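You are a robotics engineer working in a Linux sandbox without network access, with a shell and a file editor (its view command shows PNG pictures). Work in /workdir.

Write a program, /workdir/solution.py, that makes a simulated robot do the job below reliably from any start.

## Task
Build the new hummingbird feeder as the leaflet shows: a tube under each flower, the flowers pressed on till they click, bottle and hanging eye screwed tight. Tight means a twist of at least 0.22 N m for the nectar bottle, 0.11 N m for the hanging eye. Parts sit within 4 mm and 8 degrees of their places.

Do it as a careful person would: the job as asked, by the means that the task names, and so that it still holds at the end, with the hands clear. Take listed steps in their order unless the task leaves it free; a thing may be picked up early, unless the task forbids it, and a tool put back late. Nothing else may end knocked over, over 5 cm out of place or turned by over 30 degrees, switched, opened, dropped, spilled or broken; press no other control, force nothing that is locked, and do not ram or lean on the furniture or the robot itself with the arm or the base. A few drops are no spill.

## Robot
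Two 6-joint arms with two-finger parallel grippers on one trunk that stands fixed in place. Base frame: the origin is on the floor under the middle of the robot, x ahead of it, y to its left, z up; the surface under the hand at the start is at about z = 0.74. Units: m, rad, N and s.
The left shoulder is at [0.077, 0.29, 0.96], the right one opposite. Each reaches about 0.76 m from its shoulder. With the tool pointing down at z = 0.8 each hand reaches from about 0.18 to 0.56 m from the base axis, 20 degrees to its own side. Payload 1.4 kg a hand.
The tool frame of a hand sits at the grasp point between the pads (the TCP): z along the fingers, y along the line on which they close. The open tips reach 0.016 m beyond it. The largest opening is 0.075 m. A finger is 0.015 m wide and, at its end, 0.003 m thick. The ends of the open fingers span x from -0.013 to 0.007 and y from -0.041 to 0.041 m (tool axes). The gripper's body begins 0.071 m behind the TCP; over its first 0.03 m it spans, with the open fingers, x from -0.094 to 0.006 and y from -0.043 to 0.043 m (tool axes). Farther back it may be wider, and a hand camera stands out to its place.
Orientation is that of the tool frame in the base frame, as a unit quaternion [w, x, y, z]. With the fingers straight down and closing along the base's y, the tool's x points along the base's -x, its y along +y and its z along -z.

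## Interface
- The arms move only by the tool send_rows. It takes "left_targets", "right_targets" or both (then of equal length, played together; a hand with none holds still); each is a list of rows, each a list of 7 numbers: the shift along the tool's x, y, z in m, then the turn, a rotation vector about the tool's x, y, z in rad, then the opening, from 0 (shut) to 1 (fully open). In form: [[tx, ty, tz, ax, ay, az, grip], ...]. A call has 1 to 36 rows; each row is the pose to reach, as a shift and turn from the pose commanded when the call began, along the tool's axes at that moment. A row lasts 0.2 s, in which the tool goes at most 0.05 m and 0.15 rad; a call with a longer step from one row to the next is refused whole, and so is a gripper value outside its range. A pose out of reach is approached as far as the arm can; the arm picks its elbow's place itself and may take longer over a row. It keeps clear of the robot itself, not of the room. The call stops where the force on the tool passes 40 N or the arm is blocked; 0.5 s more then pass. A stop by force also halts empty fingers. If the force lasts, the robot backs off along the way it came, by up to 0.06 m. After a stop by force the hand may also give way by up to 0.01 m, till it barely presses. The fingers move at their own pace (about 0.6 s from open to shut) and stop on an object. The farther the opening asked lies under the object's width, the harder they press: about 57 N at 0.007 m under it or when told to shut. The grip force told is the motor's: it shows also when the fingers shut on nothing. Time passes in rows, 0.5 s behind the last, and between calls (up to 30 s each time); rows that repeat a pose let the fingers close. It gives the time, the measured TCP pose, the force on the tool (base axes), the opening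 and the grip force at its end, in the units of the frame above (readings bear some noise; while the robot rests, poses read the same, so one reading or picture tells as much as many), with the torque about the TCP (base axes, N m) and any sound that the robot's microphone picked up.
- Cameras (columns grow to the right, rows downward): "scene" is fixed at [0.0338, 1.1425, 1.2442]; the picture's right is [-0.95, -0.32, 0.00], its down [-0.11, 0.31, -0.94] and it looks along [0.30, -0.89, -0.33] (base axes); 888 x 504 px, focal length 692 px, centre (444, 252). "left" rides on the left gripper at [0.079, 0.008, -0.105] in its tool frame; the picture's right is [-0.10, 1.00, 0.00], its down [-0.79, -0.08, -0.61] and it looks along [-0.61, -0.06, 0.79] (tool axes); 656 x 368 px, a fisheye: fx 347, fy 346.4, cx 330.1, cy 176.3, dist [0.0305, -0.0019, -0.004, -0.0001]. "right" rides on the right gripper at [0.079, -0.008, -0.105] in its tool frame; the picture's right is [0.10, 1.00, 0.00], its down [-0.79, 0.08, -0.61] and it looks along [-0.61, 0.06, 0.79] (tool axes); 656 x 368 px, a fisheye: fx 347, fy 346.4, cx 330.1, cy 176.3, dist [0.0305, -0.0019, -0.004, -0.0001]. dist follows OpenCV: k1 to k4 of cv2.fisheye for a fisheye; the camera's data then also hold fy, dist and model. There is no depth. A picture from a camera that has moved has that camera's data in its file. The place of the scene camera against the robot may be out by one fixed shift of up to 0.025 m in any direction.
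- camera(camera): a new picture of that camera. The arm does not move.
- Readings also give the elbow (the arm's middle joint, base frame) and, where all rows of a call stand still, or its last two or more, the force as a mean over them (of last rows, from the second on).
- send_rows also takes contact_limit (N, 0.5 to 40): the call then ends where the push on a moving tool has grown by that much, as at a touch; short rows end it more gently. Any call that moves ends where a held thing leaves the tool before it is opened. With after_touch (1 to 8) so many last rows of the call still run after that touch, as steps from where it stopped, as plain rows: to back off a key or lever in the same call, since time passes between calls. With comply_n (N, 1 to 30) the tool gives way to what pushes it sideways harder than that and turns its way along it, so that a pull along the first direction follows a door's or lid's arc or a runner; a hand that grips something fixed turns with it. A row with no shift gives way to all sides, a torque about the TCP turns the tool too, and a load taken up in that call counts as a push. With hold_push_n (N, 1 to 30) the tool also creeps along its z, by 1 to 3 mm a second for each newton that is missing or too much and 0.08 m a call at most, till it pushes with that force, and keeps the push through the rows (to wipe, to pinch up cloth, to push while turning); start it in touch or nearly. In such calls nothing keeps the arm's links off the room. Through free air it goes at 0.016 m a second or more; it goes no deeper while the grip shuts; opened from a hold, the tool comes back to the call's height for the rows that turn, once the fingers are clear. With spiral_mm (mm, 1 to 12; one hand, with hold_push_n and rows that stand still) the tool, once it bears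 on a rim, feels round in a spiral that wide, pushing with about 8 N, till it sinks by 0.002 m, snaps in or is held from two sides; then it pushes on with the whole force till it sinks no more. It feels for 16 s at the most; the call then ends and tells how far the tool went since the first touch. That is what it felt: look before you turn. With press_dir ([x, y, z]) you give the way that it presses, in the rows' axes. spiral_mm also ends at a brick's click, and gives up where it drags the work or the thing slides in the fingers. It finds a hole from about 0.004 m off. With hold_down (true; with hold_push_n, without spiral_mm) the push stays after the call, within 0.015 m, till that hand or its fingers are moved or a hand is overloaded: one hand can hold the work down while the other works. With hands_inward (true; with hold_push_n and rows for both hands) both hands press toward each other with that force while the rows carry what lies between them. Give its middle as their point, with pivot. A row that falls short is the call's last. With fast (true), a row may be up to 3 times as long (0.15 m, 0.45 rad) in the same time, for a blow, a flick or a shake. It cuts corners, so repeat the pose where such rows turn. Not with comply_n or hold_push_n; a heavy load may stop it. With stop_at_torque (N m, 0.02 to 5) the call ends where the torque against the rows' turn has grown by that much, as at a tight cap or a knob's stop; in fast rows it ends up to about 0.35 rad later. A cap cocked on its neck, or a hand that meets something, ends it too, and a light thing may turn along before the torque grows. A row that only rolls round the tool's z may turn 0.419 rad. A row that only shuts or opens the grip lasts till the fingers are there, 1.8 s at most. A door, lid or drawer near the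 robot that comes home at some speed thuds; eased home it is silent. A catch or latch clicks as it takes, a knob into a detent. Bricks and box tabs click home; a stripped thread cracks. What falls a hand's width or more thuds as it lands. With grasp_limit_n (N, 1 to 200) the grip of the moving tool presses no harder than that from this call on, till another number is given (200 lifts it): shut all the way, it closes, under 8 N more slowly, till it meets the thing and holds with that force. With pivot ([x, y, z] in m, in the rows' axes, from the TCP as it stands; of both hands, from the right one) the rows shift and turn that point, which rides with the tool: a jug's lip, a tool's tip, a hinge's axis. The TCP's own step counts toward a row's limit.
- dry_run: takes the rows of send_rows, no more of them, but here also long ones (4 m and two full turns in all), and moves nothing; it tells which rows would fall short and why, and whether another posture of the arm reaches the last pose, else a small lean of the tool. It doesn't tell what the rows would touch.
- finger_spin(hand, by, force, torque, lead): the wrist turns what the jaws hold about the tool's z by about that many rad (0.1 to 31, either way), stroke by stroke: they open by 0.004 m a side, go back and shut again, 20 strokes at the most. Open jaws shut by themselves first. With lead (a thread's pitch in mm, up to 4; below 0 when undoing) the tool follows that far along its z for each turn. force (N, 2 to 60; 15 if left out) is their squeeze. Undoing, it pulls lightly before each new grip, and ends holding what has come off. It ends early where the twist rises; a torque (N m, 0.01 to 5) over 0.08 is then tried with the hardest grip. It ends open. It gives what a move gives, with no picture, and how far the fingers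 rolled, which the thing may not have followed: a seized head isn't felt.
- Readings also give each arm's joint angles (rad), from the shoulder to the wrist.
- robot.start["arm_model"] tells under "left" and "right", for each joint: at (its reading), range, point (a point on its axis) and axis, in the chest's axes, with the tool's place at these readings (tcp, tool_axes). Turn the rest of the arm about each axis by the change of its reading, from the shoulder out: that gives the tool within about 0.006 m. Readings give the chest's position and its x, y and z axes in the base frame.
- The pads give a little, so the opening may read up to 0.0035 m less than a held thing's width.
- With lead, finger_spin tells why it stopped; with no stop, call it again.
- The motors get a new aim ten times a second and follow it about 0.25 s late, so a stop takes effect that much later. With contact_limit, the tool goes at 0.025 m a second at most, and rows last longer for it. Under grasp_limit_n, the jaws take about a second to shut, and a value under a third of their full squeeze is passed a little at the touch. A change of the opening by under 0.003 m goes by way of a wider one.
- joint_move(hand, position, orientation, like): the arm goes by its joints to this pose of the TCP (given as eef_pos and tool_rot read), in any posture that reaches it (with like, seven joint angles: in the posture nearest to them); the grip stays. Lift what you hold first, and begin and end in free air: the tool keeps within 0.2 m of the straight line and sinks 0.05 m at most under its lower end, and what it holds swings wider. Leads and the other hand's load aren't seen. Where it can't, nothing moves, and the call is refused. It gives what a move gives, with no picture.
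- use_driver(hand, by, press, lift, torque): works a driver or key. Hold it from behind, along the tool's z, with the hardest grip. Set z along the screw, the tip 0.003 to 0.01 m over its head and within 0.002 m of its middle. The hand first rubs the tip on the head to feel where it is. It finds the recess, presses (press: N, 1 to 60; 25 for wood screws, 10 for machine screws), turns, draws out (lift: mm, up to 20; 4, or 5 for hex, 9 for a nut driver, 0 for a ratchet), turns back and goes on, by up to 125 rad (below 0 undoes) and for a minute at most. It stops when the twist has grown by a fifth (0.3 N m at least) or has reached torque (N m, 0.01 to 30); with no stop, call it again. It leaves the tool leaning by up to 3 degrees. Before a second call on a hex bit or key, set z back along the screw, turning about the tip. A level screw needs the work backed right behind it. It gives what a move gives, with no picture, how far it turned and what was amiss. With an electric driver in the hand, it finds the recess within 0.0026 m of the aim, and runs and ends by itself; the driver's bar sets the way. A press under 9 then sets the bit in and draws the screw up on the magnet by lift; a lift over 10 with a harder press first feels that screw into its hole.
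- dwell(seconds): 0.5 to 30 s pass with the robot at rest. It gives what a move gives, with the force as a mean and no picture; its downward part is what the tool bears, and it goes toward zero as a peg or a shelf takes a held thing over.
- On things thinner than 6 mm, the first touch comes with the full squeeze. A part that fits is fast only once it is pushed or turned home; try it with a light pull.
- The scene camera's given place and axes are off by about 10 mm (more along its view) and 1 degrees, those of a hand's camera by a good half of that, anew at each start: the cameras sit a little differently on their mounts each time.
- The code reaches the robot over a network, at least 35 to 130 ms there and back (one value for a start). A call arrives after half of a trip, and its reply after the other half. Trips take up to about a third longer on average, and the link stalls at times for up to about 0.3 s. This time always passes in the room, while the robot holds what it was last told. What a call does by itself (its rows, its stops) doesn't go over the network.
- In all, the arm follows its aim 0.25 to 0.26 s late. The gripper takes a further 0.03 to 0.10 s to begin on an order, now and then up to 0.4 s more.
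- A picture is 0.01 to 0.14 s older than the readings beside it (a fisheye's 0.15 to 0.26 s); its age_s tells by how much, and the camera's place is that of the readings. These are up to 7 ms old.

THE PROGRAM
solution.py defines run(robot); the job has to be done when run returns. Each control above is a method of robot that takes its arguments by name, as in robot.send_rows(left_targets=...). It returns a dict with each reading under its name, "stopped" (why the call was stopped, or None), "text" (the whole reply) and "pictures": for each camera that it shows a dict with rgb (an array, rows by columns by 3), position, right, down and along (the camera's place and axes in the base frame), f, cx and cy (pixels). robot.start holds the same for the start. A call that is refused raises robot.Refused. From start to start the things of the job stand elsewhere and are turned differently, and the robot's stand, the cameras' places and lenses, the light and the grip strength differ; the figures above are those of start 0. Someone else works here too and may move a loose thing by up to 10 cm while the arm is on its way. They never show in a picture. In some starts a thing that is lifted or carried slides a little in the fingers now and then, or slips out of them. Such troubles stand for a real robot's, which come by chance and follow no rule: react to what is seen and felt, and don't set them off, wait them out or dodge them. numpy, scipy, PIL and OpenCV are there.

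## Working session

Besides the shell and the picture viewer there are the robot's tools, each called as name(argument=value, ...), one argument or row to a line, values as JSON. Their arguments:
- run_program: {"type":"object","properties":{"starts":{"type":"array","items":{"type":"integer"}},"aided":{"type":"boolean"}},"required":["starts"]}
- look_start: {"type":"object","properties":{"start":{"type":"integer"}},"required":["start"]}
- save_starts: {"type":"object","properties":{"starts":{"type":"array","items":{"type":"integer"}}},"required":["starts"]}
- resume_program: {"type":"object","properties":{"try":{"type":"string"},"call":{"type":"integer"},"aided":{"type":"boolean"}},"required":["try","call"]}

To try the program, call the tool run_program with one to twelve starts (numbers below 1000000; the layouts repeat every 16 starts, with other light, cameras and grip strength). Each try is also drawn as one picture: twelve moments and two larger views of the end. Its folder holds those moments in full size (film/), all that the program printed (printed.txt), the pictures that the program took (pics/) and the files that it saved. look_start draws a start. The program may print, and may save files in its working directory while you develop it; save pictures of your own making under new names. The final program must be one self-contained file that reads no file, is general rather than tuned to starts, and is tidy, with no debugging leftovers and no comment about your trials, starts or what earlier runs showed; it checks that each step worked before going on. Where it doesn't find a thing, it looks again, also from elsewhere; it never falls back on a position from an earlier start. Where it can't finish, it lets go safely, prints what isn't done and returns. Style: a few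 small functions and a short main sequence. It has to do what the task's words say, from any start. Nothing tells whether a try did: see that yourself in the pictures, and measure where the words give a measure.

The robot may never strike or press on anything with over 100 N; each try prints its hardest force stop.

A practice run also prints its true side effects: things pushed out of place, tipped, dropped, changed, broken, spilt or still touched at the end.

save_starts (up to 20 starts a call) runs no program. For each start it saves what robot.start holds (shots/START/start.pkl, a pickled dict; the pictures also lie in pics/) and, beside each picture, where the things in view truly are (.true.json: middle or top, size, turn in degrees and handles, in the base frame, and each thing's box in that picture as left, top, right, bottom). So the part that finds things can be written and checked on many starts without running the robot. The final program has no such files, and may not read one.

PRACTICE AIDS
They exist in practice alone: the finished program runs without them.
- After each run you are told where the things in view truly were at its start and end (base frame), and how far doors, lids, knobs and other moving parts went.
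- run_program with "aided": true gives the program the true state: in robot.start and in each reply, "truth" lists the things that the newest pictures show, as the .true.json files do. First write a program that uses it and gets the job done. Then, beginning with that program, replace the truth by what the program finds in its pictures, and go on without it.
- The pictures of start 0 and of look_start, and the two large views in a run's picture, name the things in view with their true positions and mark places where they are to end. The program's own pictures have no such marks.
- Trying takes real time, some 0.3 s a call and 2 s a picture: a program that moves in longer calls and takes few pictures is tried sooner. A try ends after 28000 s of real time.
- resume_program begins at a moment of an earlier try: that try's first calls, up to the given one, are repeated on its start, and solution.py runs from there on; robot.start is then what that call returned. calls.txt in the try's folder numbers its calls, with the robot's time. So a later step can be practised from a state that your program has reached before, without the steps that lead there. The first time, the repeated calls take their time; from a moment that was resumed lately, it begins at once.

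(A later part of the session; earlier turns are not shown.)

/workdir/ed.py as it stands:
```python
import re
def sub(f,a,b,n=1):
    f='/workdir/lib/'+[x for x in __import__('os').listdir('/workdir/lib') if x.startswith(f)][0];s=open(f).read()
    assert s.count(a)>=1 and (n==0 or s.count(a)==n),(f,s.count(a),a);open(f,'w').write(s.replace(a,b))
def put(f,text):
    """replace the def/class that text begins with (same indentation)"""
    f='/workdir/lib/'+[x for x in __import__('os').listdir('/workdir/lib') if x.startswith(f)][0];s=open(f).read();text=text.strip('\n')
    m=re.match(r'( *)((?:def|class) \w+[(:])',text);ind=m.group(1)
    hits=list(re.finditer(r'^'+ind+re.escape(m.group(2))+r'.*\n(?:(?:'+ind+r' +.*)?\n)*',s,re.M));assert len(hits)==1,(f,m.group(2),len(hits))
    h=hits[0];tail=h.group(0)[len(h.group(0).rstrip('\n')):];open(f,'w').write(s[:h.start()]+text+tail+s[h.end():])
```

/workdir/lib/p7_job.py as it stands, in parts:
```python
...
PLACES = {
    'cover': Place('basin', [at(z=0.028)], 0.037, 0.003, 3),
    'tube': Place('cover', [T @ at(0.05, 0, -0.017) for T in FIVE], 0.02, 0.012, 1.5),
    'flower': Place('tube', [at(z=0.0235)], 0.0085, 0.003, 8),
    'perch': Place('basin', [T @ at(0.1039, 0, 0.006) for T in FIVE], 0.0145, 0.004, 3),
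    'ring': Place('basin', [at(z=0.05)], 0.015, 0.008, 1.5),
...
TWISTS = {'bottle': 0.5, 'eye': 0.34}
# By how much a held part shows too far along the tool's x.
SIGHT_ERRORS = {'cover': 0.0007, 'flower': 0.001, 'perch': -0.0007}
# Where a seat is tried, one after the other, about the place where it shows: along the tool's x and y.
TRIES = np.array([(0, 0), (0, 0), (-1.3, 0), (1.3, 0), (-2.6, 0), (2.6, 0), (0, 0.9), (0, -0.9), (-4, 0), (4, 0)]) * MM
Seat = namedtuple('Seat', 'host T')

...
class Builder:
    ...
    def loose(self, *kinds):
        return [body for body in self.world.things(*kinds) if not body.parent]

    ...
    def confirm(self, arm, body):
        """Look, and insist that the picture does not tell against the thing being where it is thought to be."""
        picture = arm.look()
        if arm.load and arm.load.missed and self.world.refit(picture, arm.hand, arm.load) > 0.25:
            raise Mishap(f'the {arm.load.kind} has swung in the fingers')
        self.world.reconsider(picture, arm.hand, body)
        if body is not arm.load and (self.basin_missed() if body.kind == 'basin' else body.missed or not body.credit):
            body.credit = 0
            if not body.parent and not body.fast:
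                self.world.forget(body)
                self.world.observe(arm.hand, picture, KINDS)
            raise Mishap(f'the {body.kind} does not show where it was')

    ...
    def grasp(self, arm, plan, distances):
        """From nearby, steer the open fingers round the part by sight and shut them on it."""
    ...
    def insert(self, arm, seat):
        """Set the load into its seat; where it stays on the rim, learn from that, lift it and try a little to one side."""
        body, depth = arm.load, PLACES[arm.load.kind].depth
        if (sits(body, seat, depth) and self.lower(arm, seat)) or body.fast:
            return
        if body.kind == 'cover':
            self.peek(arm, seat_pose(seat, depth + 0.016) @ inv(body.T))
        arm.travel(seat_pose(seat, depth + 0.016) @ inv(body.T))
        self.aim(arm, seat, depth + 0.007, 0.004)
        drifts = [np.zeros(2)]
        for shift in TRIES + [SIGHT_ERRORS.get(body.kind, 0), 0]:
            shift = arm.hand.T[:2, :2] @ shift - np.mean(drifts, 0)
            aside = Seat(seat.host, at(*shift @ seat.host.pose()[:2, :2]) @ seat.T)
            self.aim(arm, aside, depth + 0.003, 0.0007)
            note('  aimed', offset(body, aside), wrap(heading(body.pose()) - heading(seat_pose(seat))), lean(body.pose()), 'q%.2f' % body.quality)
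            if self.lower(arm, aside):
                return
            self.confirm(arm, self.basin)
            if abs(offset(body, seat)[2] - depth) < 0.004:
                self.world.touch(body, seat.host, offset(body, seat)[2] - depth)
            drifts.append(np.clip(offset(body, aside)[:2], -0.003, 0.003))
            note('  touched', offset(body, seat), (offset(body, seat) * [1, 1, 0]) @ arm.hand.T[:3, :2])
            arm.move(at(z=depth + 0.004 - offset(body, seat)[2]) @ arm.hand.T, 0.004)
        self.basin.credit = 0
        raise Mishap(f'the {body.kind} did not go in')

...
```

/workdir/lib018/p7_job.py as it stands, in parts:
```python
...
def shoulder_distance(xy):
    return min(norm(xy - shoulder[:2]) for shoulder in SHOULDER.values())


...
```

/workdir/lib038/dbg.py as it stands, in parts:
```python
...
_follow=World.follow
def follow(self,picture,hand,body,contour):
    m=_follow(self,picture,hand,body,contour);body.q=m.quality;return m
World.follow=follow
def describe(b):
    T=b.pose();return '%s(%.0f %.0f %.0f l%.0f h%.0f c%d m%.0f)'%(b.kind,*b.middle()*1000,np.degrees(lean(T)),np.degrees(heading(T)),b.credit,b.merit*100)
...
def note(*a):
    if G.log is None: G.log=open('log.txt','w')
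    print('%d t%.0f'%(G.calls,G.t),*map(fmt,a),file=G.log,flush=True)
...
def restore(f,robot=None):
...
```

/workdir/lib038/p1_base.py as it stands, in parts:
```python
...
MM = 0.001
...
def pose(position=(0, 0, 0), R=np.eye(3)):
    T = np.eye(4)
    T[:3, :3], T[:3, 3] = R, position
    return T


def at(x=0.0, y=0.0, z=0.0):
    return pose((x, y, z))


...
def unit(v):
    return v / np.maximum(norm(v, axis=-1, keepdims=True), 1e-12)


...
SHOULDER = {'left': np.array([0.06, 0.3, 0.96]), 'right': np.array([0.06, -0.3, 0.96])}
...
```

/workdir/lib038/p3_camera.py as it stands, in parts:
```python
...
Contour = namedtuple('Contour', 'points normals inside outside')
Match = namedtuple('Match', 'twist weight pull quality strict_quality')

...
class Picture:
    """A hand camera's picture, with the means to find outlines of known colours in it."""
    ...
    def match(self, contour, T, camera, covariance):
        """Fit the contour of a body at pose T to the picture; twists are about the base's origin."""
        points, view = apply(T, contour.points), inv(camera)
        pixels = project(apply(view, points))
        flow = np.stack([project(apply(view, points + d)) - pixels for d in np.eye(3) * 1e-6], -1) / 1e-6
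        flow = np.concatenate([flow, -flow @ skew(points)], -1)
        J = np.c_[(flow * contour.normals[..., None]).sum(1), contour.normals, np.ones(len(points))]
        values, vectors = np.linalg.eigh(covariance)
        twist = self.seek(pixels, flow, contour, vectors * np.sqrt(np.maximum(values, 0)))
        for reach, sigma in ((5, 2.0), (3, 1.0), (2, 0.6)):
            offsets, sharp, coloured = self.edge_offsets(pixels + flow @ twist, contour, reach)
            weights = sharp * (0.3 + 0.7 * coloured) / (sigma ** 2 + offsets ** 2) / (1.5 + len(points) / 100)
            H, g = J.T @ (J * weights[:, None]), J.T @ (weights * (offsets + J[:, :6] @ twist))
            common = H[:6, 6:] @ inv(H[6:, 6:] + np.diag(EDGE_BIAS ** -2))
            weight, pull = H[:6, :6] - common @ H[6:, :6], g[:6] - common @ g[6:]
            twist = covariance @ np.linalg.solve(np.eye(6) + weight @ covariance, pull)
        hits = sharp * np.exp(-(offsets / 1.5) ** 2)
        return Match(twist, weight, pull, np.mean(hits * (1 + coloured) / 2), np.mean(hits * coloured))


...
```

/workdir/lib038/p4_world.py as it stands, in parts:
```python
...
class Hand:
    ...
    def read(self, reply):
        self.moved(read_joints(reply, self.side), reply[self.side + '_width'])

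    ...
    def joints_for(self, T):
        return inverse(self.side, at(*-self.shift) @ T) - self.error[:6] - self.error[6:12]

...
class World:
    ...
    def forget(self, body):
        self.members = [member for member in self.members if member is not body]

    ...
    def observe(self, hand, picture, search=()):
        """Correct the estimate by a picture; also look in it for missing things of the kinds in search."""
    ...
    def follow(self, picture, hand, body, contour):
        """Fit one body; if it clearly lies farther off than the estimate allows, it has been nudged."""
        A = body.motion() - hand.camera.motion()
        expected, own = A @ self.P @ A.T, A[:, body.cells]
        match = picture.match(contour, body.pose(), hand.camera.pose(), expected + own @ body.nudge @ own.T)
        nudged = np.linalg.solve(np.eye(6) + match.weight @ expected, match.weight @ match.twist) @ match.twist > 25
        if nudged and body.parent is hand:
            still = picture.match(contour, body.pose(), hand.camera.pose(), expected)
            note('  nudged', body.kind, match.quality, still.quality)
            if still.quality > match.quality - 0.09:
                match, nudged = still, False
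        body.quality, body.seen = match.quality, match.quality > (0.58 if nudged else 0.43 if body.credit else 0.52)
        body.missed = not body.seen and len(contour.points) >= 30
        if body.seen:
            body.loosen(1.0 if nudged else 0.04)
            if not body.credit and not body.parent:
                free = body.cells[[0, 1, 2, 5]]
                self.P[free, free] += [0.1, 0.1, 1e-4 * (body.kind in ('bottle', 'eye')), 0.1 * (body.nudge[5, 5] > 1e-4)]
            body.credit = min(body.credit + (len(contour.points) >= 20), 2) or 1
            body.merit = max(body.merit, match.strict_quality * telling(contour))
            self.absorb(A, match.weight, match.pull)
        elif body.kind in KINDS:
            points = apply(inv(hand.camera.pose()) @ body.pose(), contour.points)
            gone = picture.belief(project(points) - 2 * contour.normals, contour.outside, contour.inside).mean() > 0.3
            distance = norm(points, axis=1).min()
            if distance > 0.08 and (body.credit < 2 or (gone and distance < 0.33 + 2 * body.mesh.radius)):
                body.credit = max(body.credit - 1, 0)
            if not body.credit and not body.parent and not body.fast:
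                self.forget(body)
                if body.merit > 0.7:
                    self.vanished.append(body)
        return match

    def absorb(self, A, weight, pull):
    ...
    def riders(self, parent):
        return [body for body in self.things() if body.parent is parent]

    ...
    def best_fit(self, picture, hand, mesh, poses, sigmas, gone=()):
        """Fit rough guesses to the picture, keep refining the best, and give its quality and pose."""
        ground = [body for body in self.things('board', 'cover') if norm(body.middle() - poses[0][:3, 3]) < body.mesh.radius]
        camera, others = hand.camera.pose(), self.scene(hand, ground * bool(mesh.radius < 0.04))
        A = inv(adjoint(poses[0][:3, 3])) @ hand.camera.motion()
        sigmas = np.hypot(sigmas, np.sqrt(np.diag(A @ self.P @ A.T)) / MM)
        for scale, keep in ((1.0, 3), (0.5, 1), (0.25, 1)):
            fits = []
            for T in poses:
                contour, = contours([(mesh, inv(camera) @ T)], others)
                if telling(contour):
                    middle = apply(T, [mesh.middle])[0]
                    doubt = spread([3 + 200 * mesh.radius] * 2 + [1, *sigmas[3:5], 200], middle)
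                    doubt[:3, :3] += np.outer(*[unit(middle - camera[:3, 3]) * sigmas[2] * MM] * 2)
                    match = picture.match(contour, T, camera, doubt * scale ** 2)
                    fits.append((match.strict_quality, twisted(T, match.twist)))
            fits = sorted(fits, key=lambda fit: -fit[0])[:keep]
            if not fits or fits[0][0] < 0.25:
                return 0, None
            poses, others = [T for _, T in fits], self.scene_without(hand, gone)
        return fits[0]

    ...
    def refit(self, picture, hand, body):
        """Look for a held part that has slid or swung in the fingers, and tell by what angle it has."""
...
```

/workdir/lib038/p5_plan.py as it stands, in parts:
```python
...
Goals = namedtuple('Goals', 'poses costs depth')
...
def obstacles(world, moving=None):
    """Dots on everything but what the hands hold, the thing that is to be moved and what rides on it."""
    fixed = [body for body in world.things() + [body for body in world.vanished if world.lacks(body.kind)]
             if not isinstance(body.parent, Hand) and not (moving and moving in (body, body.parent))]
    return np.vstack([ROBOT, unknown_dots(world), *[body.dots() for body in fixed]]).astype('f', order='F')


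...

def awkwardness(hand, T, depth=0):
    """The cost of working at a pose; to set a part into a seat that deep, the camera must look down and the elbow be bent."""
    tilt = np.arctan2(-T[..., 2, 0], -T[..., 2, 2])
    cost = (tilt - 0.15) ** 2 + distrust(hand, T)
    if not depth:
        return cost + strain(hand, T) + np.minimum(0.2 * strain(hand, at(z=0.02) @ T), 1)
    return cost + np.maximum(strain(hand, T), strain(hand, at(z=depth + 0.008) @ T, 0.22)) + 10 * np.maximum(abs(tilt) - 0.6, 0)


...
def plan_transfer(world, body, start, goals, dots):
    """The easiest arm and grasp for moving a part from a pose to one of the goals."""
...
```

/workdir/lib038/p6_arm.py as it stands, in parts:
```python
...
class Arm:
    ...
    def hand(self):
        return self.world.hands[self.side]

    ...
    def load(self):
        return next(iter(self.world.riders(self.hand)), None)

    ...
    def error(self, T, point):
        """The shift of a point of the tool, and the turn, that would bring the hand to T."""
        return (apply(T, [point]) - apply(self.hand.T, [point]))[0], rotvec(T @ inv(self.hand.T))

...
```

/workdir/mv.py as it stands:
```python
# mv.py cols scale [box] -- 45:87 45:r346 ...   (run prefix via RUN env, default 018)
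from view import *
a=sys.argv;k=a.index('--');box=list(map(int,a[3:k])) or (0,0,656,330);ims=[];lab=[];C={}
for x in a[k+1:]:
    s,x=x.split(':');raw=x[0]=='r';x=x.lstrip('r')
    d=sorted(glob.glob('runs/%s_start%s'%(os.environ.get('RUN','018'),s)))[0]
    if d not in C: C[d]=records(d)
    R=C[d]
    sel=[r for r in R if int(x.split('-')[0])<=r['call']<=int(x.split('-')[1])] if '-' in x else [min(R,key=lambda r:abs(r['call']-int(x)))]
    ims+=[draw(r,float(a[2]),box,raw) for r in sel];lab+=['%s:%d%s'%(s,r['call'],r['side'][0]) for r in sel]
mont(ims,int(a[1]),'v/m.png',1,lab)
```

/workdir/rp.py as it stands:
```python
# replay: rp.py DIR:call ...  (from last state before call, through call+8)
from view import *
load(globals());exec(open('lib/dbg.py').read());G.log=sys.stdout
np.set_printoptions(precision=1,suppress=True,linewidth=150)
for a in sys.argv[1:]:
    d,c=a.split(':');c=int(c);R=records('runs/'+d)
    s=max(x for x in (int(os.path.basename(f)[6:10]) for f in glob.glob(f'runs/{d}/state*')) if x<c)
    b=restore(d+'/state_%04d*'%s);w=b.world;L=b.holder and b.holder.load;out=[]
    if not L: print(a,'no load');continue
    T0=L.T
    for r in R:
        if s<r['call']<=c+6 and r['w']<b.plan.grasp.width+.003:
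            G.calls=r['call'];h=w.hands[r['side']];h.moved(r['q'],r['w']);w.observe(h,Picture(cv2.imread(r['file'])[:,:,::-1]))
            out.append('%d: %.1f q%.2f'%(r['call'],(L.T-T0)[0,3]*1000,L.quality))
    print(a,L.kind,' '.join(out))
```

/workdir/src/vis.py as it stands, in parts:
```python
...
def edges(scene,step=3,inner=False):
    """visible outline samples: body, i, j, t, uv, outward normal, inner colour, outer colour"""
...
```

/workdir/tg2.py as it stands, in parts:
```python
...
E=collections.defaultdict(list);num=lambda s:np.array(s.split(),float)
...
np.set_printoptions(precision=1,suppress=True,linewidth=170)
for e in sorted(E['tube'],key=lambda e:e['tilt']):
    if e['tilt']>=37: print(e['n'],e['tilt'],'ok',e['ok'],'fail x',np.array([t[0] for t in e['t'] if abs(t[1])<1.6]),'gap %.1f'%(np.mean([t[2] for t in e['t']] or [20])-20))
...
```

```bash
cd /workdir && python - <<'E'
s=open('tg2.py').read();s=s[:s.index("for e in sorted(E['tube']")]+'''
for k in PLACES:
  print(k)
  for a,b in ((-60,-5),(-5,15),(15,28),(28,37),(37,60)):
    s=[e for e in E[k] if a<=e['tilt']<b and e['ok'] is not None]
    F=[t[0] for e in s for t in e['t'][:1] if abs(t[1])<1.6]
    if s: print('  ',a,b,len(s),'ok x',np.percentile([e['ok'][0] for e in s],[5,25,50,75,95]),'first fails',len(F),np.percentile(F or [0],[10,30,50,70,90]))
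print([(k,e['n'],e['tilt'],len(e['t'])) for k in PLACES if k!='tube' for e in E[k] if len(e['t'])>4 and e['n'][:3]!='104'])
'''
open('tg3.py','w').write(s)
E
python tg3.py; cat lib/p6_arm.py
```

```text
cover
   -5 15 5 ok x [0.7 0.8 1.2 1.5 1.7] first fails 0 [0. 0. 0. 0. 0.]
   15 28 9 ok x [0.6 0.9 1.  1.4 1.6] first fails 0 [0. 0. 0. 0. 0.]
   28 37 28 ok x [0.5 1.  1.2 1.4 1.8] first fails 0 [0. 0. 0. 0. 0.]
   37 60 4 ok x [1.  1.1 1.1 1.2 1.2] first fails 0 [0. 0. 0. 0. 0.]
tube
   -60 -5 18 ok x [-1.7 -0.9 -0.4 -0.1  0.7] first fails 5 [-1.5 -1.3 -0.8 -0.5  0.2]
   -5 15 111 ok x [-0.9 -0.2  0.2  0.5  1.1] first fails 6 [-4.3 -3.4 -3.3 -0.5  2.4]
   15 28 46 ok x [-1.2 -0.1  0.4  0.8  1.4] first fails 3 [-3.8 -3.6 -3.5 -3.4 -3.4]
   28 37 28 ok x [-0.3  0.4  0.9  1.7  2.4] first fails 6 [-6.2 -3.3 -3.1 -2.8 -2.5]
   37 60 26 ok x [0.5 1.4 2.2 3.6 5.1] first fails 9 [-5.5 -4.  -3.8 -2.9 -1.8]
flower
   -60 -5 4 ok x [-0.6 -0.2  0.   0.3  0.7] first fails 0 [0. 0. 0. 0. 0.]
   -5 15 145 ok x [0.2 1.  1.4 1.9 3.3] first fails 32 [-1.2 -0.5 -0.   0.3  0.5]
   15 28 49 ok x [-0.2  0.9  1.4  2.2  4.1] first fails 10 [-2.6 -1.6 -1.  -0.5 -0.2]
   28 37 18 ok x [0.1 1.4 1.9 3.  4.4] first fails 8 [-2.1 -1.6 -1.3 -1.3  1. ]
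   37 60 4 ok x [-0.2  1.3  2.   2.3  2.8] first fails 2 [-1.6 -0.9 -0.2  0.5  1.2]
perch
   -60 -5 3 ok x [-1.7 -1.6 -1.4 -1.1 -0.9] first fails 1 [0.4 0.4 0.4 0.4 0.4]
   -5 15 143 ok x [-2.3 -1.6 -1.3 -0.9 -0.3] first fails 26 [-0.7 -0.2 -0.   0.2  0.7]
   15 28 33 ok x [-2.8 -1.9 -1.4 -1.2 -0.8] first fails 10 [-0.3  0.1  0.3  0.4  0.8]
   28 37 25 ok x [-2.2 -1.8 -1.5 -1.  -0. ] first fails 7 [-1.8 -1.2 -1.  -0.4  0.2]
ring
   -5 15 17 ok x [0.3 0.7 1.  1.5 1.9] first fails 1 [-2.1 -2.1 -2.1 -2.1 -2.1]
   15 28 10 ok x [1.4 1.8 2.5 2.9 4.3] first fails 7 [-2.4 -1.9 -1.8 -1.2 -0.6]
   28 37 10 ok x [0.4 1.1 1.4 2.2 3.3] first fails 6 [-1.6 -1.  -0.5 -0.2  0.1]
   37 60 3 ok x [-0.   0.6  1.3  2.9  4.1] first fails 1 [-2.2 -2.2 -2.2 -2.2 -2.2]
bottle
   -60 -5 3 ok x [-2.5 -2.3 -2.  -1.9 -1.8] first fails 0 [0. 0. 0. 0. 0.]
   -5 15 31 ok x [0.  0.4 0.7 1.  1.4] first fails 0 [0. 0. 0. 0. 0.]
   15 28 6 ok x [-0.1 -0.   0.5  1.2  1.8] first fails 0 [0. 0. 0. 0. 0.]
moat
   -5 15 6 ok x [0.1 0.3 0.4 0.6 0.7] first fails 0 [0. 0. 0. 0. 0.]
   15 28 15 ok x [0.2 0.6 0.7 1.  1.1] first fails 1 [-3.6 -3.6 -3.6 -3.6 -3.6]
   28 37 15 ok x [0.5 0.8 0.8 1.5 1.7] first fails 0 [0. 0. 0. 0. 0.]
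   37 60 4 ok x [-1.1 -0.3  0.4  0.8  1.1] first fails 1 [-1.4 -1.4 -1.4 -1.4 -1.4]
eye
   -60 -5 1 ok x [-0.6 -0.6 -0.6 -0.6 -0.6] first fails 0 [0. 0. 0. 0. 0.]
   -5 15 13 ok x [-1.6  0.1  0.3  0.4  0.6] first fails 0 [0. 0. 0. 0. 0.]
   15 28 18 ok x [-1.3 -1.  -0.5 -0.3  0.1] first fails 1 [-1.5 -1.5 -1.5 -1.5 -1.5]
   28 37 7 ok x [-1.  -0.2  0.3  1.2  1.7] first fails 1 [0.4 0.4 0.4 0.4 0.4]
   37 60 1 ok x [0.2 0.2 0.2 0.2 0.2] first fails 0 [0. 0. 0. 0. 0.]
[('flower', '65:350', 6, 5), ('flower', '66:316', 6, 5), ('flower', '79:345', 26, 9), ('perch', '92:401', 21, 6), ('ring', '100:1022', 36, 5), ('ring', '84:913', 37, 5), ('ring', '89:570', 22, 5)]
# ---------------------------------------------------------------- moving an arm

STIFFNESS = np.array([80, 80, 80, 40, 10, 10])
SAG = np.array([0, -5, -3.3, -1, 0, 0]) * MM
# Limits of the grip (N); a part that is held by its edge would shoot out of a firm one.
FIRM, GENTLE = 200, 6
# Dying swings of the wrist, in units of its joints' friction.
SHAKE = np.linspace([0, 0, 0, 2.3, 2.8, 2.8], [0, 0, 0, 0.9, 0.9, 0.9], 9) * (-1) ** np.arange(9)[:, None]


def friction(q):
    """How far each joint trails its command."""
    return np.array([8, 16 + 17 * abs(np.sin(q[1])), 15.4, 16, 14.3, 14.7]) * MM


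class Arm:
    """Moves one hand to true poses, leading each joint by as much as its friction holds it back."""

    def __init__(self, robot, world, side):
        self.robot, self.world, self.side = robot, world, side
        self.command, self.opening = self.hand.q, FULL_OPENING
        self.sag, self.clicks = SAG.copy(), 0

    @property
    def hand(self):
        return self.world.hands[self.side]

    @property
    def load(self):
        return next(iter(self.world.riders(self.hand)), None)

    def rows_to(self, commands):
        """Take up to a call's worth of joint commands off the list; steps that are too long for a row are split."""
        path = [self.command]
        while commands and len(path) <= 36 and abs(path[-1] - path[0])[[0, 4, 5]].sum() < 2.7:
            step, change = inv(forward(self.side, path[-1])) @ forward(self.side, commands[0]), commands[0] - path[-1]
            rows = int(max(norm(step[:3, 3]) / 0.045, norm(rotvec(step)) / 0.14, abs(change).max() / 0.2)) + 1
            path.append(commands.pop(0) if rows == 1 else path[-1] + change / rows)
        return path[1:]

    def send(self, commands, opening=None, **options):
        """Play joint commands as rows; a new opening applies from half way on."""
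        commands = list(np.clip(commands, Q_LOW + [0, 0, 0.3, 0.01, 0.01, 0.01], Q_HIGH - 0.01))
        openings = [self.opening] * (len(commands) // 2)
        self.opening = self.opening if opening is None else min(opening, FULL_OPENING)
        while commands:
            path = self.rows_to(commands)
            steps = [inv(forward(self.side, self.command)) @ forward(self.side, q) for q in path]
            rows = [np.r_[T[:3, 3], rotvec(T), (openings.pop() if openings else self.opening) / FULL_OPENING].tolist() for T in steps]
            try:
                reply = self.robot.send_rows(**{self.side + '_targets': rows}, **options)
            except self.robot.Refused as refusal:
                raise Mishap(refusal) from refusal
            self.hand.read(reply)
            self.command = self.hand.q if reply['stopped'] else path[-1]
            heard = str(reply.get('heard'))
            self.clicks += heard.count('snap') - heard.count('pop')
            if reply['stopped'] or 'out of reach' in reply['text']:
                self.rest()
            if reply['stopped'] and 'torque' not in reply['stopped']:
                raise Mishap(reply['stopped'])
            if reply['stopped']:
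                break
        return reply

    def rest(self):
        """Command outright the pose that the hand is in; rows count from the command, so errors in it would add up."""
        q = np.clip(self.hand.q + self.sag, Q_LOW + 0.01, Q_HIGH - 0.01)
        T = forward(self.side, q)
        orientation = np.roll(Rotation.from_matrix(T[:3, :3]).as_quat(), 1)
        with suppress(self.robot.Refused):
            self.hand.read(self.robot.joint_move(hand=self.side, position=T[:3, 3].tolist(), orientation=orientation.tolist()))
            self.command = q

    def follow(self, path, hold=2, relax=True, push=0.0, twist=0.0, **options):
        """Go along joint angles, while the load bears down with a push (N) and clockwise with a twist (N m)."""
        if path is None or np.isnan(path).any():
            raise Mishap('there is no way to that pose')
        path = np.vstack([self.hand.q, path])
        lead, commands = np.zeros(6), []
        for before, q in zip(path, path[1:]):
            lead = np.clip(lead + (q - before) / 0.0015, -1, 1)
            commands.append(q + self.sag + lead * friction(q) + self.effort(q, push, twist) * (not relax))
        end = path[-1] + self.sag + self.effort(path[-1], push, twist)
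        reply = self.send(commands + [end + lead * friction(end)] * hold + [end] * relax, **options)
        heavy = self.load and self.load.kind == 'basin'
        if not push and norm((self.hand.true_pose(path[-1]) - self.hand.T)[:3, 3]) > (0.055 if heavy else 0.022):
            self.rest()
            raise Mishap('something holds the hand up')
        return reply

    def effort(self, q, push, twist):
        """How far the command must lie beyond the joints for such a push and twist."""
        q = q + self.hand.error[:6]
        foot = forward(self.side, q) @ (self.load.T if self.load else at(z=0.016))
        return -np.array([0, 0, push, 0, 0, twist]) @ jacobian(self.side, q, foot[:3, 3]) / STIFFNESS

    def move(self, T, step=0.01, **options):
        return self.follow(straight(self.hand, self.hand.T, T, step), **options)

    def rise(self, height):
        q = raised(self.hand, self.hand.T, self.hand.T[2, 3] + height)
        if slack(q) > 0:
            self.move(self.hand.true_pose(q), 0.005)

    def travel(self, T, opening=None):
        route = plan_route(self.world, self.hand, T, max(opening or 0, self.hand.width), self.load)
        self.hand.setbacks += [T] * (route is None)
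        self.follow(route, opening=opening)
        self.rest()

    def turn(self, axis, angle, **options):
        angles = np.linspace(0, angle, int(angle / 0.1) + 2)[1:]
        return self.follow(self.hand.joints_for(turned_about(axis, self.hand.T, angles)), relax=False, **options)

    def swing(self, T):
        """Turn the wrist to a pose nearby, while the fingertips keep to the straight way."""
        ends = self.hand.q, self.hand.joints_for(T)
        steps = int(abs(ends[1] - ends[0]).max() / 0.12) + 2
        poses = np.array([self.hand.true_pose(q) for q in np.linspace(*ends, steps)])
        poses[:, :3, 3] = np.linspace(self.hand.T[:3, 3], T[:3, 3], steps)
        self.follow([stretched(self.hand, T) for T in poses[1:]])

    def error(self, T, point):
        """The shift of a point of the tool, and the turn, that would bring the hand to T."""
        return (apply(T, [point]) - apply(self.hand.T, [point]))[0], rotvec(T @ inv(self.hand.T))

    def settle(self, T, point, across, height):
        """Bring a point of the tool to where it is at T: by the whole arm, then by the wrist alone."""
        for attempt in range(4):
            shift, spin = self.error(T, point)
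            if abs(shift[2]) < height * (1 + attempt / 4) and norm(shift[:2]) < 0.004 and norm(spin[:2]) < 0.035:
                break
            self.move(T)
            change = 0.25 * np.clip(self.command - self.sag - self.hand.q, -0.01, 0.01) * [0, 1, 1, 1, 0, 0]
            self.sag = np.clip(self.sag + change, SAG - 0.009, SAG + 0.009)
        for attempt in range(2):
            shift, spin = self.error(T, point)
            if norm(shift[:2]) > across * (1 + attempt / 2) or abs(spin[2]) > 0.015 + 10 * across:
                self.shake(T, point, 0.6 * across / height)

    def shake(self, T, point, level=0.0):
        """Shake the wrist free of its friction, so that a point of the tool comes to rest over where it is at T, or level with it too."""
        q, (shift, spin) = self.hand.q, self.error(T, point)
        J = jacobian(self.side, q + self.hand.error[:6], apply(self.hand.T, [point])[0] - self.hand.shift)
        weights = np.array([1, 1, level, 0, 0, 0.1])
        change = np.clip(np.linalg.pinv(J[:, 3:] * weights[:, None]) @ (np.r_[shift, spin] * weights), -0.05, 0.05)
        middle = np.r_[self.command[:3], (q + self.sag)[3:] + change - 0.002]
        self.send([*(middle + SHAKE * friction(q)), middle])

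    def grip(self, opening, force=FIRM):
        self.opening = min(opening, FULL_OPENING)
        self.send([self.command] * 2, grasp_limit_n=force)

    def look(self, search=()):
        """Take a picture and learn from it; a stretched arm needs a moment to come to rest."""
        if self.hand.q[2] < STEADY_ELBOW:
            self.hand.read(self.robot.dwell(seconds=1))
        picture = Picture(self.robot.camera(camera=self.side)['pictures'][self.side]['rgb'])
        self.world.observe(self.hand, picture, search)
        return picture
```

```bash
cd /workdir && python - <<'E'
from ed import *
sub('p3',"Match = namedtuple('Match', 'twist weight pull quality strict_quality')","Match = namedtuple('Match', 'twist weight pull edges coloured_edges')")
sub('p3',"return Match(twist, weight, pull, np.mean(hits * (1 + coloured) / 2), np.mean(hits * coloured))","return Match(twist, weight, pull, np.mean(hits), np.mean(hits * coloured))")
sub('p3','''"""Fit the contour of a body at pose T to the picture; twists are about the base's origin."""''','''"""Fit the contour of a body at pose T to the picture, and tell what share of it then lies on edges.

        Twists are about the base's origin.
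        """''')
sub('p4',"""            note('  nudged', body.kind, match.quality, still.quality)
            if still.quality > match.quality - 0.09:
                match, nudged = still, False
        body.quality, body.seen = match.quality, match.quality > (0.58 if nudged else 0.43 if body.credit else 0.52)
""","""            note('  nudged', body.kind, match.edges, still.edges)
            if still.edges > match.edges - 0.09:
                match, nudged = still, False
        # In the fingers' shadow, colours do not count.
        body.quality = match.edges if body.parent is hand else (match.edges + match.coloured_edges) / 2
        body.seen = body.quality > (0.58 if nudged else 0.43 if body.credit else 0.52)
""")
sub('p4',"match.strict_quality * telling","match.coloured_edges * telling")
sub('p4',"fits.append((match.strict_quality,","fits.append((match.coloured_edges,")
sub('p4',"""                    self.vanished.append(body)
        return match
""","""                    self.vanished.append(body)
""")
sub('p7',"if arm.load and arm.load.missed and self.world.refit","if arm.load and (arm.load.missed or arm.load.quality < 0.55) and self.world.refit")
sub('p7',"""            if not body.parent and not body.fast:
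                self.world.forget(body)
                self.world.observe""","""            if body.kind == 'tube' or not (body.parent or body.fast):
                self.world.forget(body)
                self.world.observe""")
sub('p7',"""# By how much a held part shows too far along the tool's x.
SIGHT_ERRORS = {'cover': 0.0007, 'flower': 0.001, 'perch': -0.0007}
# Where a seat is tried, one after the other, about the place where it shows: along the tool's x and y.
TRIES = np.array([(0, 0), (0, 0), (-1.3, 0), (1.3, 0), (-2.6, 0), (2.6, 0), (0, 0.9), (0, -0.9), (-4, 0), (4, 0)]) * MM
""","""# By how many mm a held part shows too near the camera, with the hand upright and with it tilted far.
SIGHT_ERRORS = {'cover': (0.7, 0.8), 'tube': (0.2, 3.3), 'flower': (1.4, 2.4), 'perch': (-1.1, -1.5), 'ring': (1.2, 2.2)}
# Where a seat is tried, one after the other, about the place where it shows: mm toward the camera and sideways.
TRIES = np.array([(0, 0), (0, 0), (-1.3, 0), (1.3, 0), (-2.6, 0), (2.6, 0), (0, 0.9), (0, -0.9), (-4, 0), (4, 0)])
""")
sub('p7',"""        drifts = [np.zeros(2)]
        for shift in TRIES + [SIGHT_ERRORS.get(body.kind, 0), 0]:
            shift = arm.hand.T[:2, :2] @ shift - np.mean(drifts, 0)
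""","""        drifts, error = [np.zeros(2)], np.interp(tool_tilt(arm.hand.T), (0.35, 0.78), SIGHT_ERRORS.get(body.kind, (0, 0)))
        for shift in (TRIES + [error, 0]) * MM:
            shift = shift @ unit(arm.hand.T[:2, :2].T) - np.mean(drifts, 0)
""")
sub('p5','''def awkwardness(hand, T, depth=0):''','''def tool_tilt(T):
    return np.arctan2(-T[..., 2, 0], -T[..., 2, 2])


def awkwardness(hand, T, depth=0):''')
sub('p5',"    tilt = np.arctan2(-T[..., 2, 0], -T[..., 2, 2])\n","    tilt = tool_tilt(T)\n")
s=open('lib/dbg.py').read()
s=s.replace("m=_follow(self,picture,hand,body,contour);body.q=m.quality;return m","_follow(self,picture,hand,body,contour);body.q=body.quality")
open('lib/dbg.py','w').write(s)
s=open('rp.py').read()
s=s.replace("w.observe(h,Picture(cv2.imread(r['file'])[:,:,::-1]))","P=Picture(cv2.imread(r['file'])[:,:,::-1]);w.observe(h,P)\n            if L.missed or L.quality<.55: out.append('(R q%.2f)'%L.quality);w.refit(P,h,L)")
open('rp.py','w').write(s)
E
python rp.py 038_start104:194 038_start105:134 038_start123:95 038_start123:191 038_start108:230 037_start107:921 037_start107:98 038_start123:783 038_start106:1056 038_start111:827 | cut -c1-260; tail -25 runs/038_start132/log.txt | cut -c1-200; grep -n "ACCOUNT\|MISHAP\|SURVEY" runs/038_start132/log.txt | cut -c1-200
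```

```text
193 t0   REFIT tube 777.0 307.9
199 t0   nudged tube 442.8 283.3
038_start104:194 tube (R q0.49) 193: -7.5 q0.79 194: -7.4 q0.76 (R q0.44) 199: -7.4 q0.44
131 t0   REFIT tube 763.2 123.7
140 t0   nudged tube 516.0 467.6
140 t0   REFIT tube 881.5 233.2
038_start105:134 tube (R q0.49) 131: -8.3 q0.78 133: -8.5 q0.73 134: -8.5 q0.72 (R q0.47) 140: -4.6 q0.87
94 t0   REFIT tube 919.6 90.1
038_start123:95 tube (R q0.47) 94: -6.9 q0.91 95: -6.8 q0.91 98: -6.7 q0.93 101: -6.5 q0.93
191 t0   nudged tube 423.9 590.6
038_start123:191 tube 182: 0.0 q0.83 183: -0.0 q0.85 188: -0.3 q0.59 191: -0.3 q0.59
217 t0   nudged tube 563.2 642.4
226 t0   nudged tube 616.2 763.7
234 t0   nudged tube 550.6 783.0
038_start108:230 tube 217: 0.1 q0.64 218: 0.2 q0.73 222: 0.2 q0.73 224: 0.4 q0.80 226: 0.4 q0.76 229: 0.4 q0.77 234: 0.4 q0.78
921 t0   nudged eye 720.1 445.8
037_start107:921 eye 921: 2.5 q0.72 923: 2.9 q0.82 924: 3.0 q0.82 926: 3.0 q0.78
96 t0   nudged tube 732.4 622.9
037_start107:98 tube 96: 2.8 q0.73 98: 2.2 q0.82 99: 1.9 q0.84 102: 1.7 q0.88 104: 1.5 q0.88
038_start123:783 eye 780: 0.2 q0.80 782: 0.5 q0.71 783: 0.7 q0.70 785: 0.7 q0.64
1056 t0   nudged moat 787.1 208.7
038_start106:1056 moat 1056: -5.7 q0.79
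827 t0   nudged eye 779.3 590.0
038_start111:827 eye 827: -2.4 q0.78 829: -2.6 q0.62 830: -2.7 q0.62 832: -2.7 q0.65
365 t588   down 2.5 [-0.7 0.1 0.8]
366 t590   reply send_rows  {'heard': 'snap'}
366 t590   down 0 [-0.5 -0.5 -1.9]
370 t594   after [-0.7 -0.8 -0.8] 3.9 q0.91 True
370 t594 PICK flower(702 -284 749 l0 h51 c2 m95) right tilt 42 w30 o49 cost 2.0 TO TABLE
379 t609   width 28.5
381 t611   held w 28.5 [8.7 0.2 20.2] q0.82
381 t611 SET [475.0 -215.0] lean 0 right tilt 38 r418 q3 2.22 q5 -0.0 q6 0.0
390 t625   lies flower(475 -216 749 l0 h64 c2 m95)
390 t625 PICK flower(475 -216 749 l0 h64 c2 m95) right tilt 7 w30 o49 cost 0.0 
399 t638   width 28.5
401 t640   held w 28.5 [1.2 -0.0 21.7] q0.93
401 t640 FIT [443.7 -124.7] right tilt 6 r421 q3 1.44 q5 0.0 q6 0.2
411 t652   aimed [0.8 -0.0 13.4] -1.1 10.1 q0.85
412 t655   down 2.5 [-0.8 0.4 -0.1]
413 t657   reply send_rows  {'heard': 'snap'}
413 t657   down 0 [-0.4 0.3 -2.0]
417 t661   after [-0.7 -0.3 -0.5] 4.8 q0.94 True
417 t661 PICK flower(755 -452 749 l1 h85 c2 m95) right tilt 52 w31 o50 cost 10.1 TO TABLE
420 t670 MISHAP the flower does not show where it was
421 t674 REVIEW flower
431 t694 REVIEW flower
431 t694 REVIEW flower
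431 t694 REVIEW flower
434 t702 cpu 57
1:30 t54 SURVEY {} basin(487 -133 773 l0 h7 c2 m75)
2:30 t54 ACCOUNT perch [430.3 -360.1] False
56:250 t411 MISHAP the tube does not show where it was
107:420 t670 MISHAP the flower does not show where it was
```

```bash
cd /workdir && python - <<'E'
from ed import *
sub('p4',"""        nudged = np.linalg.solve(np.eye(6) + match.weight @ expected, match.weight @ match.twist) @ match.twist > 25
        if nudged and body.parent is hand:
            still = picture.match(contour, body.pose(), hand.camera.pose(), expected)
            note('  nudged', body.kind, match.edges, still.edges)
            if still.edges > match.edges - 0.09:
                match, nudged = still, False
        # In the fingers' shadow, colours do not count.
        body.quality = match.edges if body.parent is hand else (match.edges + match.coloured_edges) / 2
""","""        body.quality = (match.edges + match.coloured_edges) / 2
        if body in self.riders(hand):  # In the fingers' shadow, colours mislead.
            still = picture.match(contour, body.pose(), hand.camera.pose(), expected)
            note('  nudged', body.kind, match.edges, still.edges) if match.edges > still.edges + 0.09 else 0
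            match = match if match.edges > still.edges + 0.09 else still
            body.quality = match.edges
        nudged = np.linalg.solve(np.eye(6) + match.weight @ expected, match.weight @ match.twist) @ match.twist > 25
""")
sub('p7',"if arm.load and (arm.load.missed or arm.load.quality < 0.55) and self.world.refit","if arm.load and arm.load.quality < 0.6 and self.world.refit")
E
python rp.py 038_start104:194 038_start105:134 038_start123:95 038_start123:191 038_start108:230 037_start107:921 037_start107:98 038_start123:783 038_start106:1056 038_start111:827 | cut -c1-260; RUN=038 python mv.py 3 1 -- 132:418-434
```

```text
038_start104:194 tube 193: 0.1 q0.66 194: 0.2 q0.69 199: 0.1 q0.91
038_start105:134 tube 131: -0.1 q0.85 133: -0.1 q0.86 134: -0.2 q0.87 140: -0.2 q0.86
038_start123:95 tube 94: -0.0 q0.59 95: -0.1 q0.58 98: -0.1 q0.61 101: -0.2 q0.63
038_start123:191 tube 182: 0.0 q0.81 183: -0.0 q0.84 188: -0.1 q0.61 191: -0.1 q0.63
038_start108:230 tube 217: 0.1 q0.64 218: 0.2 q0.73 222: 0.2 q0.77 224: 0.3 q0.77 226: 0.3 q0.79 229: 0.3 q0.73 234: 0.3 q0.78
921 t0   nudged eye 720.1 445.8
037_start107:921 eye 921: 2.5 q0.72 923: 2.8 q0.77 924: 2.9 q0.81 926: 2.9 q0.77
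96 t0   nudged tube 732.4 622.9
037_start107:98 tube 96: 2.8 q0.73 98: 2.2 q0.79 99: 2.0 q0.82 102: 1.7 q0.83 104: 1.6 q0.84
780 t0   nudged eye 797.8 665.9
782 t0   nudged eye 709.1 598.5
038_start123:783 eye 780: 0.2 q0.80 782: 0.5 q0.71 783: 0.6 q0.62 785: 0.6 q0.57
1056 t0   nudged moat 787.1 208.7
038_start106:1056 moat 1056: -5.7 q0.79
827 t0   nudged eye 779.3 590.0
038_start111:827 eye 827: -2.4 q0.78 829: -2.5 q0.66 830: -2.5 q0.70 832: -2.5 q0.70
```

View /workdir/v/m.png

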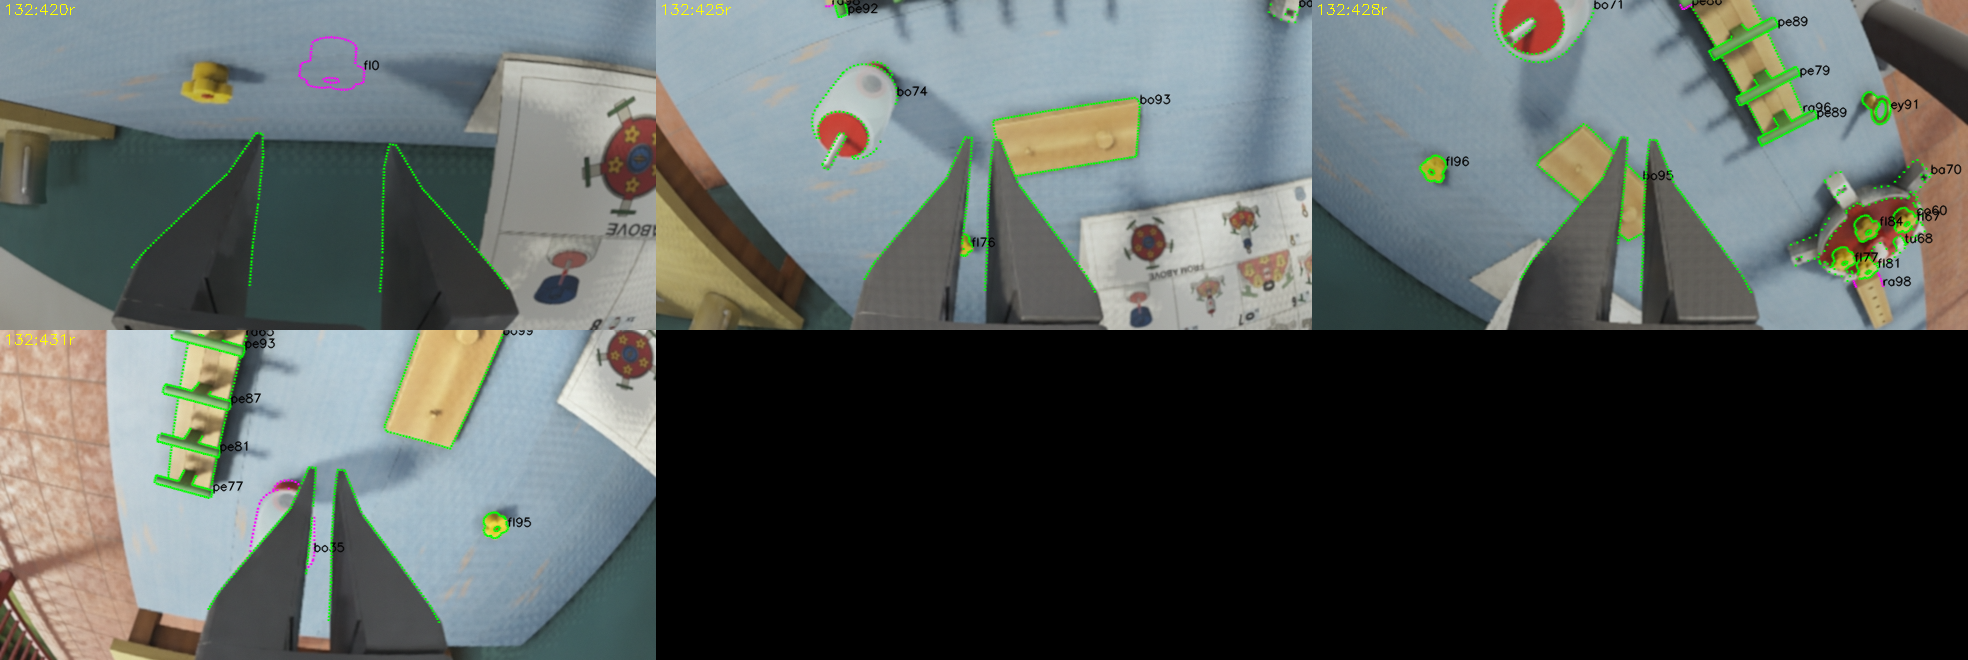

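```bash
cd /workdir && sed -i 's/L.missed or L.quality<.55/L.quality<.65/' rp.py && sed -i 's/arm.load.quality < 0.6 and/arm.load.quality < 0.65 and/' lib/p7_job.py && python rp.py 038_start123:95 038_start123:191 038_start108:230 038_start123:783| cut -c1-200; sed -n 1,150p lib/p1_base.py | sed -n 85,150p; cat > fr.py <<'E'
from load import *
load(globals());exec(open('lib/dbg.py').read())
b=restore('038_start132/state*flower*');w=b.world;f=b.loose('flower')[0];h=w.hands['right']
print(describe(f),shoulder_distance(f.T[:2,3]),SHOULDER,h.error[:6],h.shift)
u=unit((f.T[:3,3]-SHOULDER['right'])*[1,1,0]);T0=f.T.copy()
for d in np.arange(0,.03,.002):
    f.T=at(*-u*d)@T0;p=plan_transfer(w,f,f.T,Goals(f.T[None],0,0),obstacles(w,f))
    print('%.0f'%(d*1000),p and (round(p.cost,1),p.grasp.short,round(np.degrees(p.grasp.tilt)),h.joints_for(p.grasp.T).round(2)))
E
python fr.py
```

```text
94 t0   REFIT tube 918.7 91.2
038_start123:95 tube (R q0.59) 94: -6.9 q0.92 95: -6.7 q0.93 98: -6.7 q0.87 101: -6.6 q0.91
038_start123:191 tube 182: 0.0 q0.81 183: -0.0 q0.84 (R q0.61) 188: -0.1 q0.61 (R q0.63) 191: -0.1 q0.63
038_start108:230 tube (R q0.64) 217: 0.1 q0.64 218: 0.2 q0.73 222: 0.2 q0.77 224: 0.3 q0.77 226: 0.3 q0.79 229: 0.3 q0.73 234: 0.3 q0.78
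780 t0   nudged eye 797.8 665.9
782 t0   nudged eye 709.1 598.5
038_start123:783 eye 780: 0.2 q0.80 782: 0.5 q0.71 (R q0.62) 783: 0.6 q0.62 (R q0.57) 785: 0.6 q0.57

SHOULDER = {'left': np.array([0.06, 0.3, 0.96]), 'right': np.array([0.06, -0.3, 0.96])}
AXES = np.array([[0, 0, 1], [0, 1, 0], [0, 1, 0], [0, 1, 0], [0, 0, -1], [1, 0, 0]], float)
LINKS = np.array([[0.02, 0, 0], [0, 0, 0.264], [0.245, 0, 0.06], [0.074, 0, 0], [0, 0, 0], [0.1663, 0, -0.044]])
Q_LOW = np.array([-2.58, -1.536, 0.035, -1.536, -1.536, -2.059])
Q_HIGH = np.array([2.58, 2.059, 3.054, 1.536, 1.536, 2.059])
FLANGE = rot((0, pi / 2, 0))
DOWN = turn(y=pi)


def chain(side, q):
    """The tool's pose, and a point and the direction of each joint's axis."""
    p, R, points, axes = SHOULDER[side], np.eye(3), [], []
    for axis, angle, link in zip(AXES, q - np.array([0, 0, pi / 2, 0, 0, 0]), LINKS):
        points.append(p)
        axes.append(R @ axis)
        R = R @ rot(axis * angle)
        p = p + R @ link
    return pose(p, R @ FLANGE), np.array(points), np.array(axes)


def forward(side, q):
    return chain(side, q)[0]


def jacobian(side, q, point):
    """Shift of a point that rides with the tool, and the tool's turn, for each joint."""
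    _, points, axes = chain(side, q)
    return np.vstack([np.cross(axes, point - points).T, axes.T])


def inverse(side, T):
    """Joint angles for one tool pose or a stack; NaN where it is too far."""
    R = T[..., :3, :3] @ FLANGE.T
    x, y, z = np.moveaxis(T[..., :3, 3] - R @ LINKS[5] - SHOULDER[side], -1, 0)
    swing = np.arctan2(y, x)
    c, s = np.cos(swing)[..., None], np.sin(swing)[..., None]
    ahead, aside = c * R[..., 0, :] + s * R[..., 1, :], c * R[..., 1, :] - s * R[..., 0, :]
    pitch = np.arctan2(-R[..., 2, 0], ahead[..., 0])
    r = np.hypot(x, y) - LINKS[0, 0] - LINKS[3, 0] * np.cos(pitch)
    z = z + LINKS[3, 0] * np.sin(pitch)
    upper, fore = norm(LINKS[1:3], axis=1)
    bend = (r * r + z * z - upper ** 2 - fore ** 2) / (2 * upper * fore)
    bend = np.arccos(np.where(abs(bend) <= 1, bend, np.nan))
    shoulder = np.arctan2(r, z) - np.arctan2(fore * np.sin(bend), upper + fore * np.cos(bend))
    elbow = bend + np.arctan2(LINKS[2, 2], LINKS[2, 0])
    return np.stack([swing, shoulder, elbow, pitch - shoulder - elbow + pi / 2,
                     -np.arcsin(np.clip(aside[..., 0], -1, 1)), np.arctan2(-aside[..., 2], aside[..., 1])], -1)


def slack(q):
    """How far the joints are from their nearest limit."""
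    return np.nan_to_num(np.minimum(q - Q_LOW, Q_HIGH - q).min(-1), nan=-1.0)


def read_joints(reply, side):
    """The joint readings, sharpened by the less noisy reading of the tool's pose."""
    q = np.array(reply[side + '_joint angles'], float)[[0, 1, 3, 4, 5, 6]] - [0, 0, 0, 0, pi / 2, 0]
    if side == 'left':
        q[[0, 4, 5]] *= -1
    T = forward(side, q)
    R = Rotation.from_quat(np.roll(reply[side + '_tool_rot'], -1)).as_matrix()
    error = np.r_[reply[side + '_eef_pos'] - T[:3, 3], rotvec(R @ T[:3, :3].T)]
    weight = np.repeat([7.0, 0.6], 3)
    J = jacobian(side, q, T[:3, 3]) * weight[:, None]
    return q + np.linalg.solve(J.T @ J + np.eye(6), J.T @ (error * weight))
flower(763 -534 749 l0 h80 c1 m60) 0.7407914107237018 {'left': array([0.06, 0.3 , 0.96]), 'right': array([ 0.06, -0.3 ,  0.96])} [-0.01 -0.    0.01  0.   -0.01 -0.05] [0. 0. 0.]
0 None
2 None
4 None
6 None
8 None
10 None
12 None
14 (np.float64(14.4), 0.012, 56, array([-0.35,  1.52,  0.45,  0.18, -0.14, -0.06]))
16 (np.float64(12.9), 0.012, 56, array([-0.35,  1.49,  0.51,  0.15, -0.14, -0.06]))
18 (np.float64(11.7), 0.012, 56, array([-0.35,  1.46,  0.56,  0.12, -0.14, -0.06]))
20 (np.float64(10.6), 0.012, 56, array([-0.35,  1.44,  0.61,  0.1 , -0.14, -0.06]))
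22 (np.float64(9.7), 0.012, 56, array([-0.35,  1.42,  0.64,  0.08, -0.15, -0.06]))
24 (np.float64(8.8), 0.012, 56, array([-0.35,  1.41,  0.68,  0.06, -0.15, -0.06]))
26 (np.float64(7.8), 0.012, 54, array([-0.35,  1.44,  0.61,  0.14, -0.14, -0.06]))
28 (np.float64(6.8), 0.012, 54, array([-0.35,  1.42,  0.65,  0.12, -0.14, -0.06]))
```

```bash
cd /workdir && awk '$1>=565 && $1<=700' runs/038_start96/log.txt | cut -c1-130; RUN=038 python mv.py 6 1.1 180 0 480 240 -- 96:578-642
```

```text
565 t851   down 8.5 [-1.7 -0.8 14.3]
567 t853   touched [-2.2 -0.5 14.3] [1.9 1.0]
583 t880   aimed [3.0 1.1 19.4] -3.4 27.4 q0.96
584 t882   down 8.5 [3.9 3.6 15.3]
586 t884   touched [3.7 3.5 14.2] [-4.8 0.1]
602 t908 MISHAP the perch did not get over its seat
604 t912 SET [350.0 -180.0] lean 0 right tilt 19 r311 q3 2.25 q5 0.0 q6 -0.1
613 t926 MISHAP the perch does not show where it was
614 t930 PICK perch(337 -187 741 l88 h-149 c1 m91) right tilt 7 w56 o69 cost 14.3 TO TABLE
624 t964   width 54.6
626 t966   held w 54.6 [-37.8 0.5 22.5] q0.97
626 t966 SET [440.0 -430.6] lean 90 right tilt 8 r390 q3 1.69 q5 0.2 q6 1.3
636 t983   lies perch(437 -408 741 l89 h89 c2 m97)
636 t983 PICK perch(437 -408 741 l89 h89 c2 m97) right tilt 42 w56 o75 cost 11.6 TO TABLE
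639 t988 MISHAP the perch does not show where it was
643 t997 PICK perch(436 -408 745 l89 h94 c1 m92) right tilt -28 w56 o75 cost 10.9 TO TABLE
654 t1015   width 54.7
656 t1017   held w 54.7 [25.4 0.4 35.5] q0.86
656 t1017 SET [345.0 -185.0] lean 0 right tilt 60 r293 q3 2.76 q5 -0.8 q6 -0.7
665 t1033   lies perch(350 -184 761 l0 h59 c2 m92)
665 t1033 PICK perch(350 -184 761 l0 h59 c2 m92) left tilt 28 w8 o40 cost 3.2 
680 t1060   width 6.5
682 t1062   held w 6.5 [17.1 -0.6 43.0] q0.73
682 t1062 FIT [516.0 5.4] left tilt 28 r538 q3 1.24 q5 0.1 q6 0.2
697 t1088   aimed [0.3 -0.5 16.3] -0.5 4.9 q0.74
698 t1090   down 8.5 [1.0 -0.9 13.5]
699 t1090   touched [1.2 -1.1 13.7] [-1.4 0.2]
```

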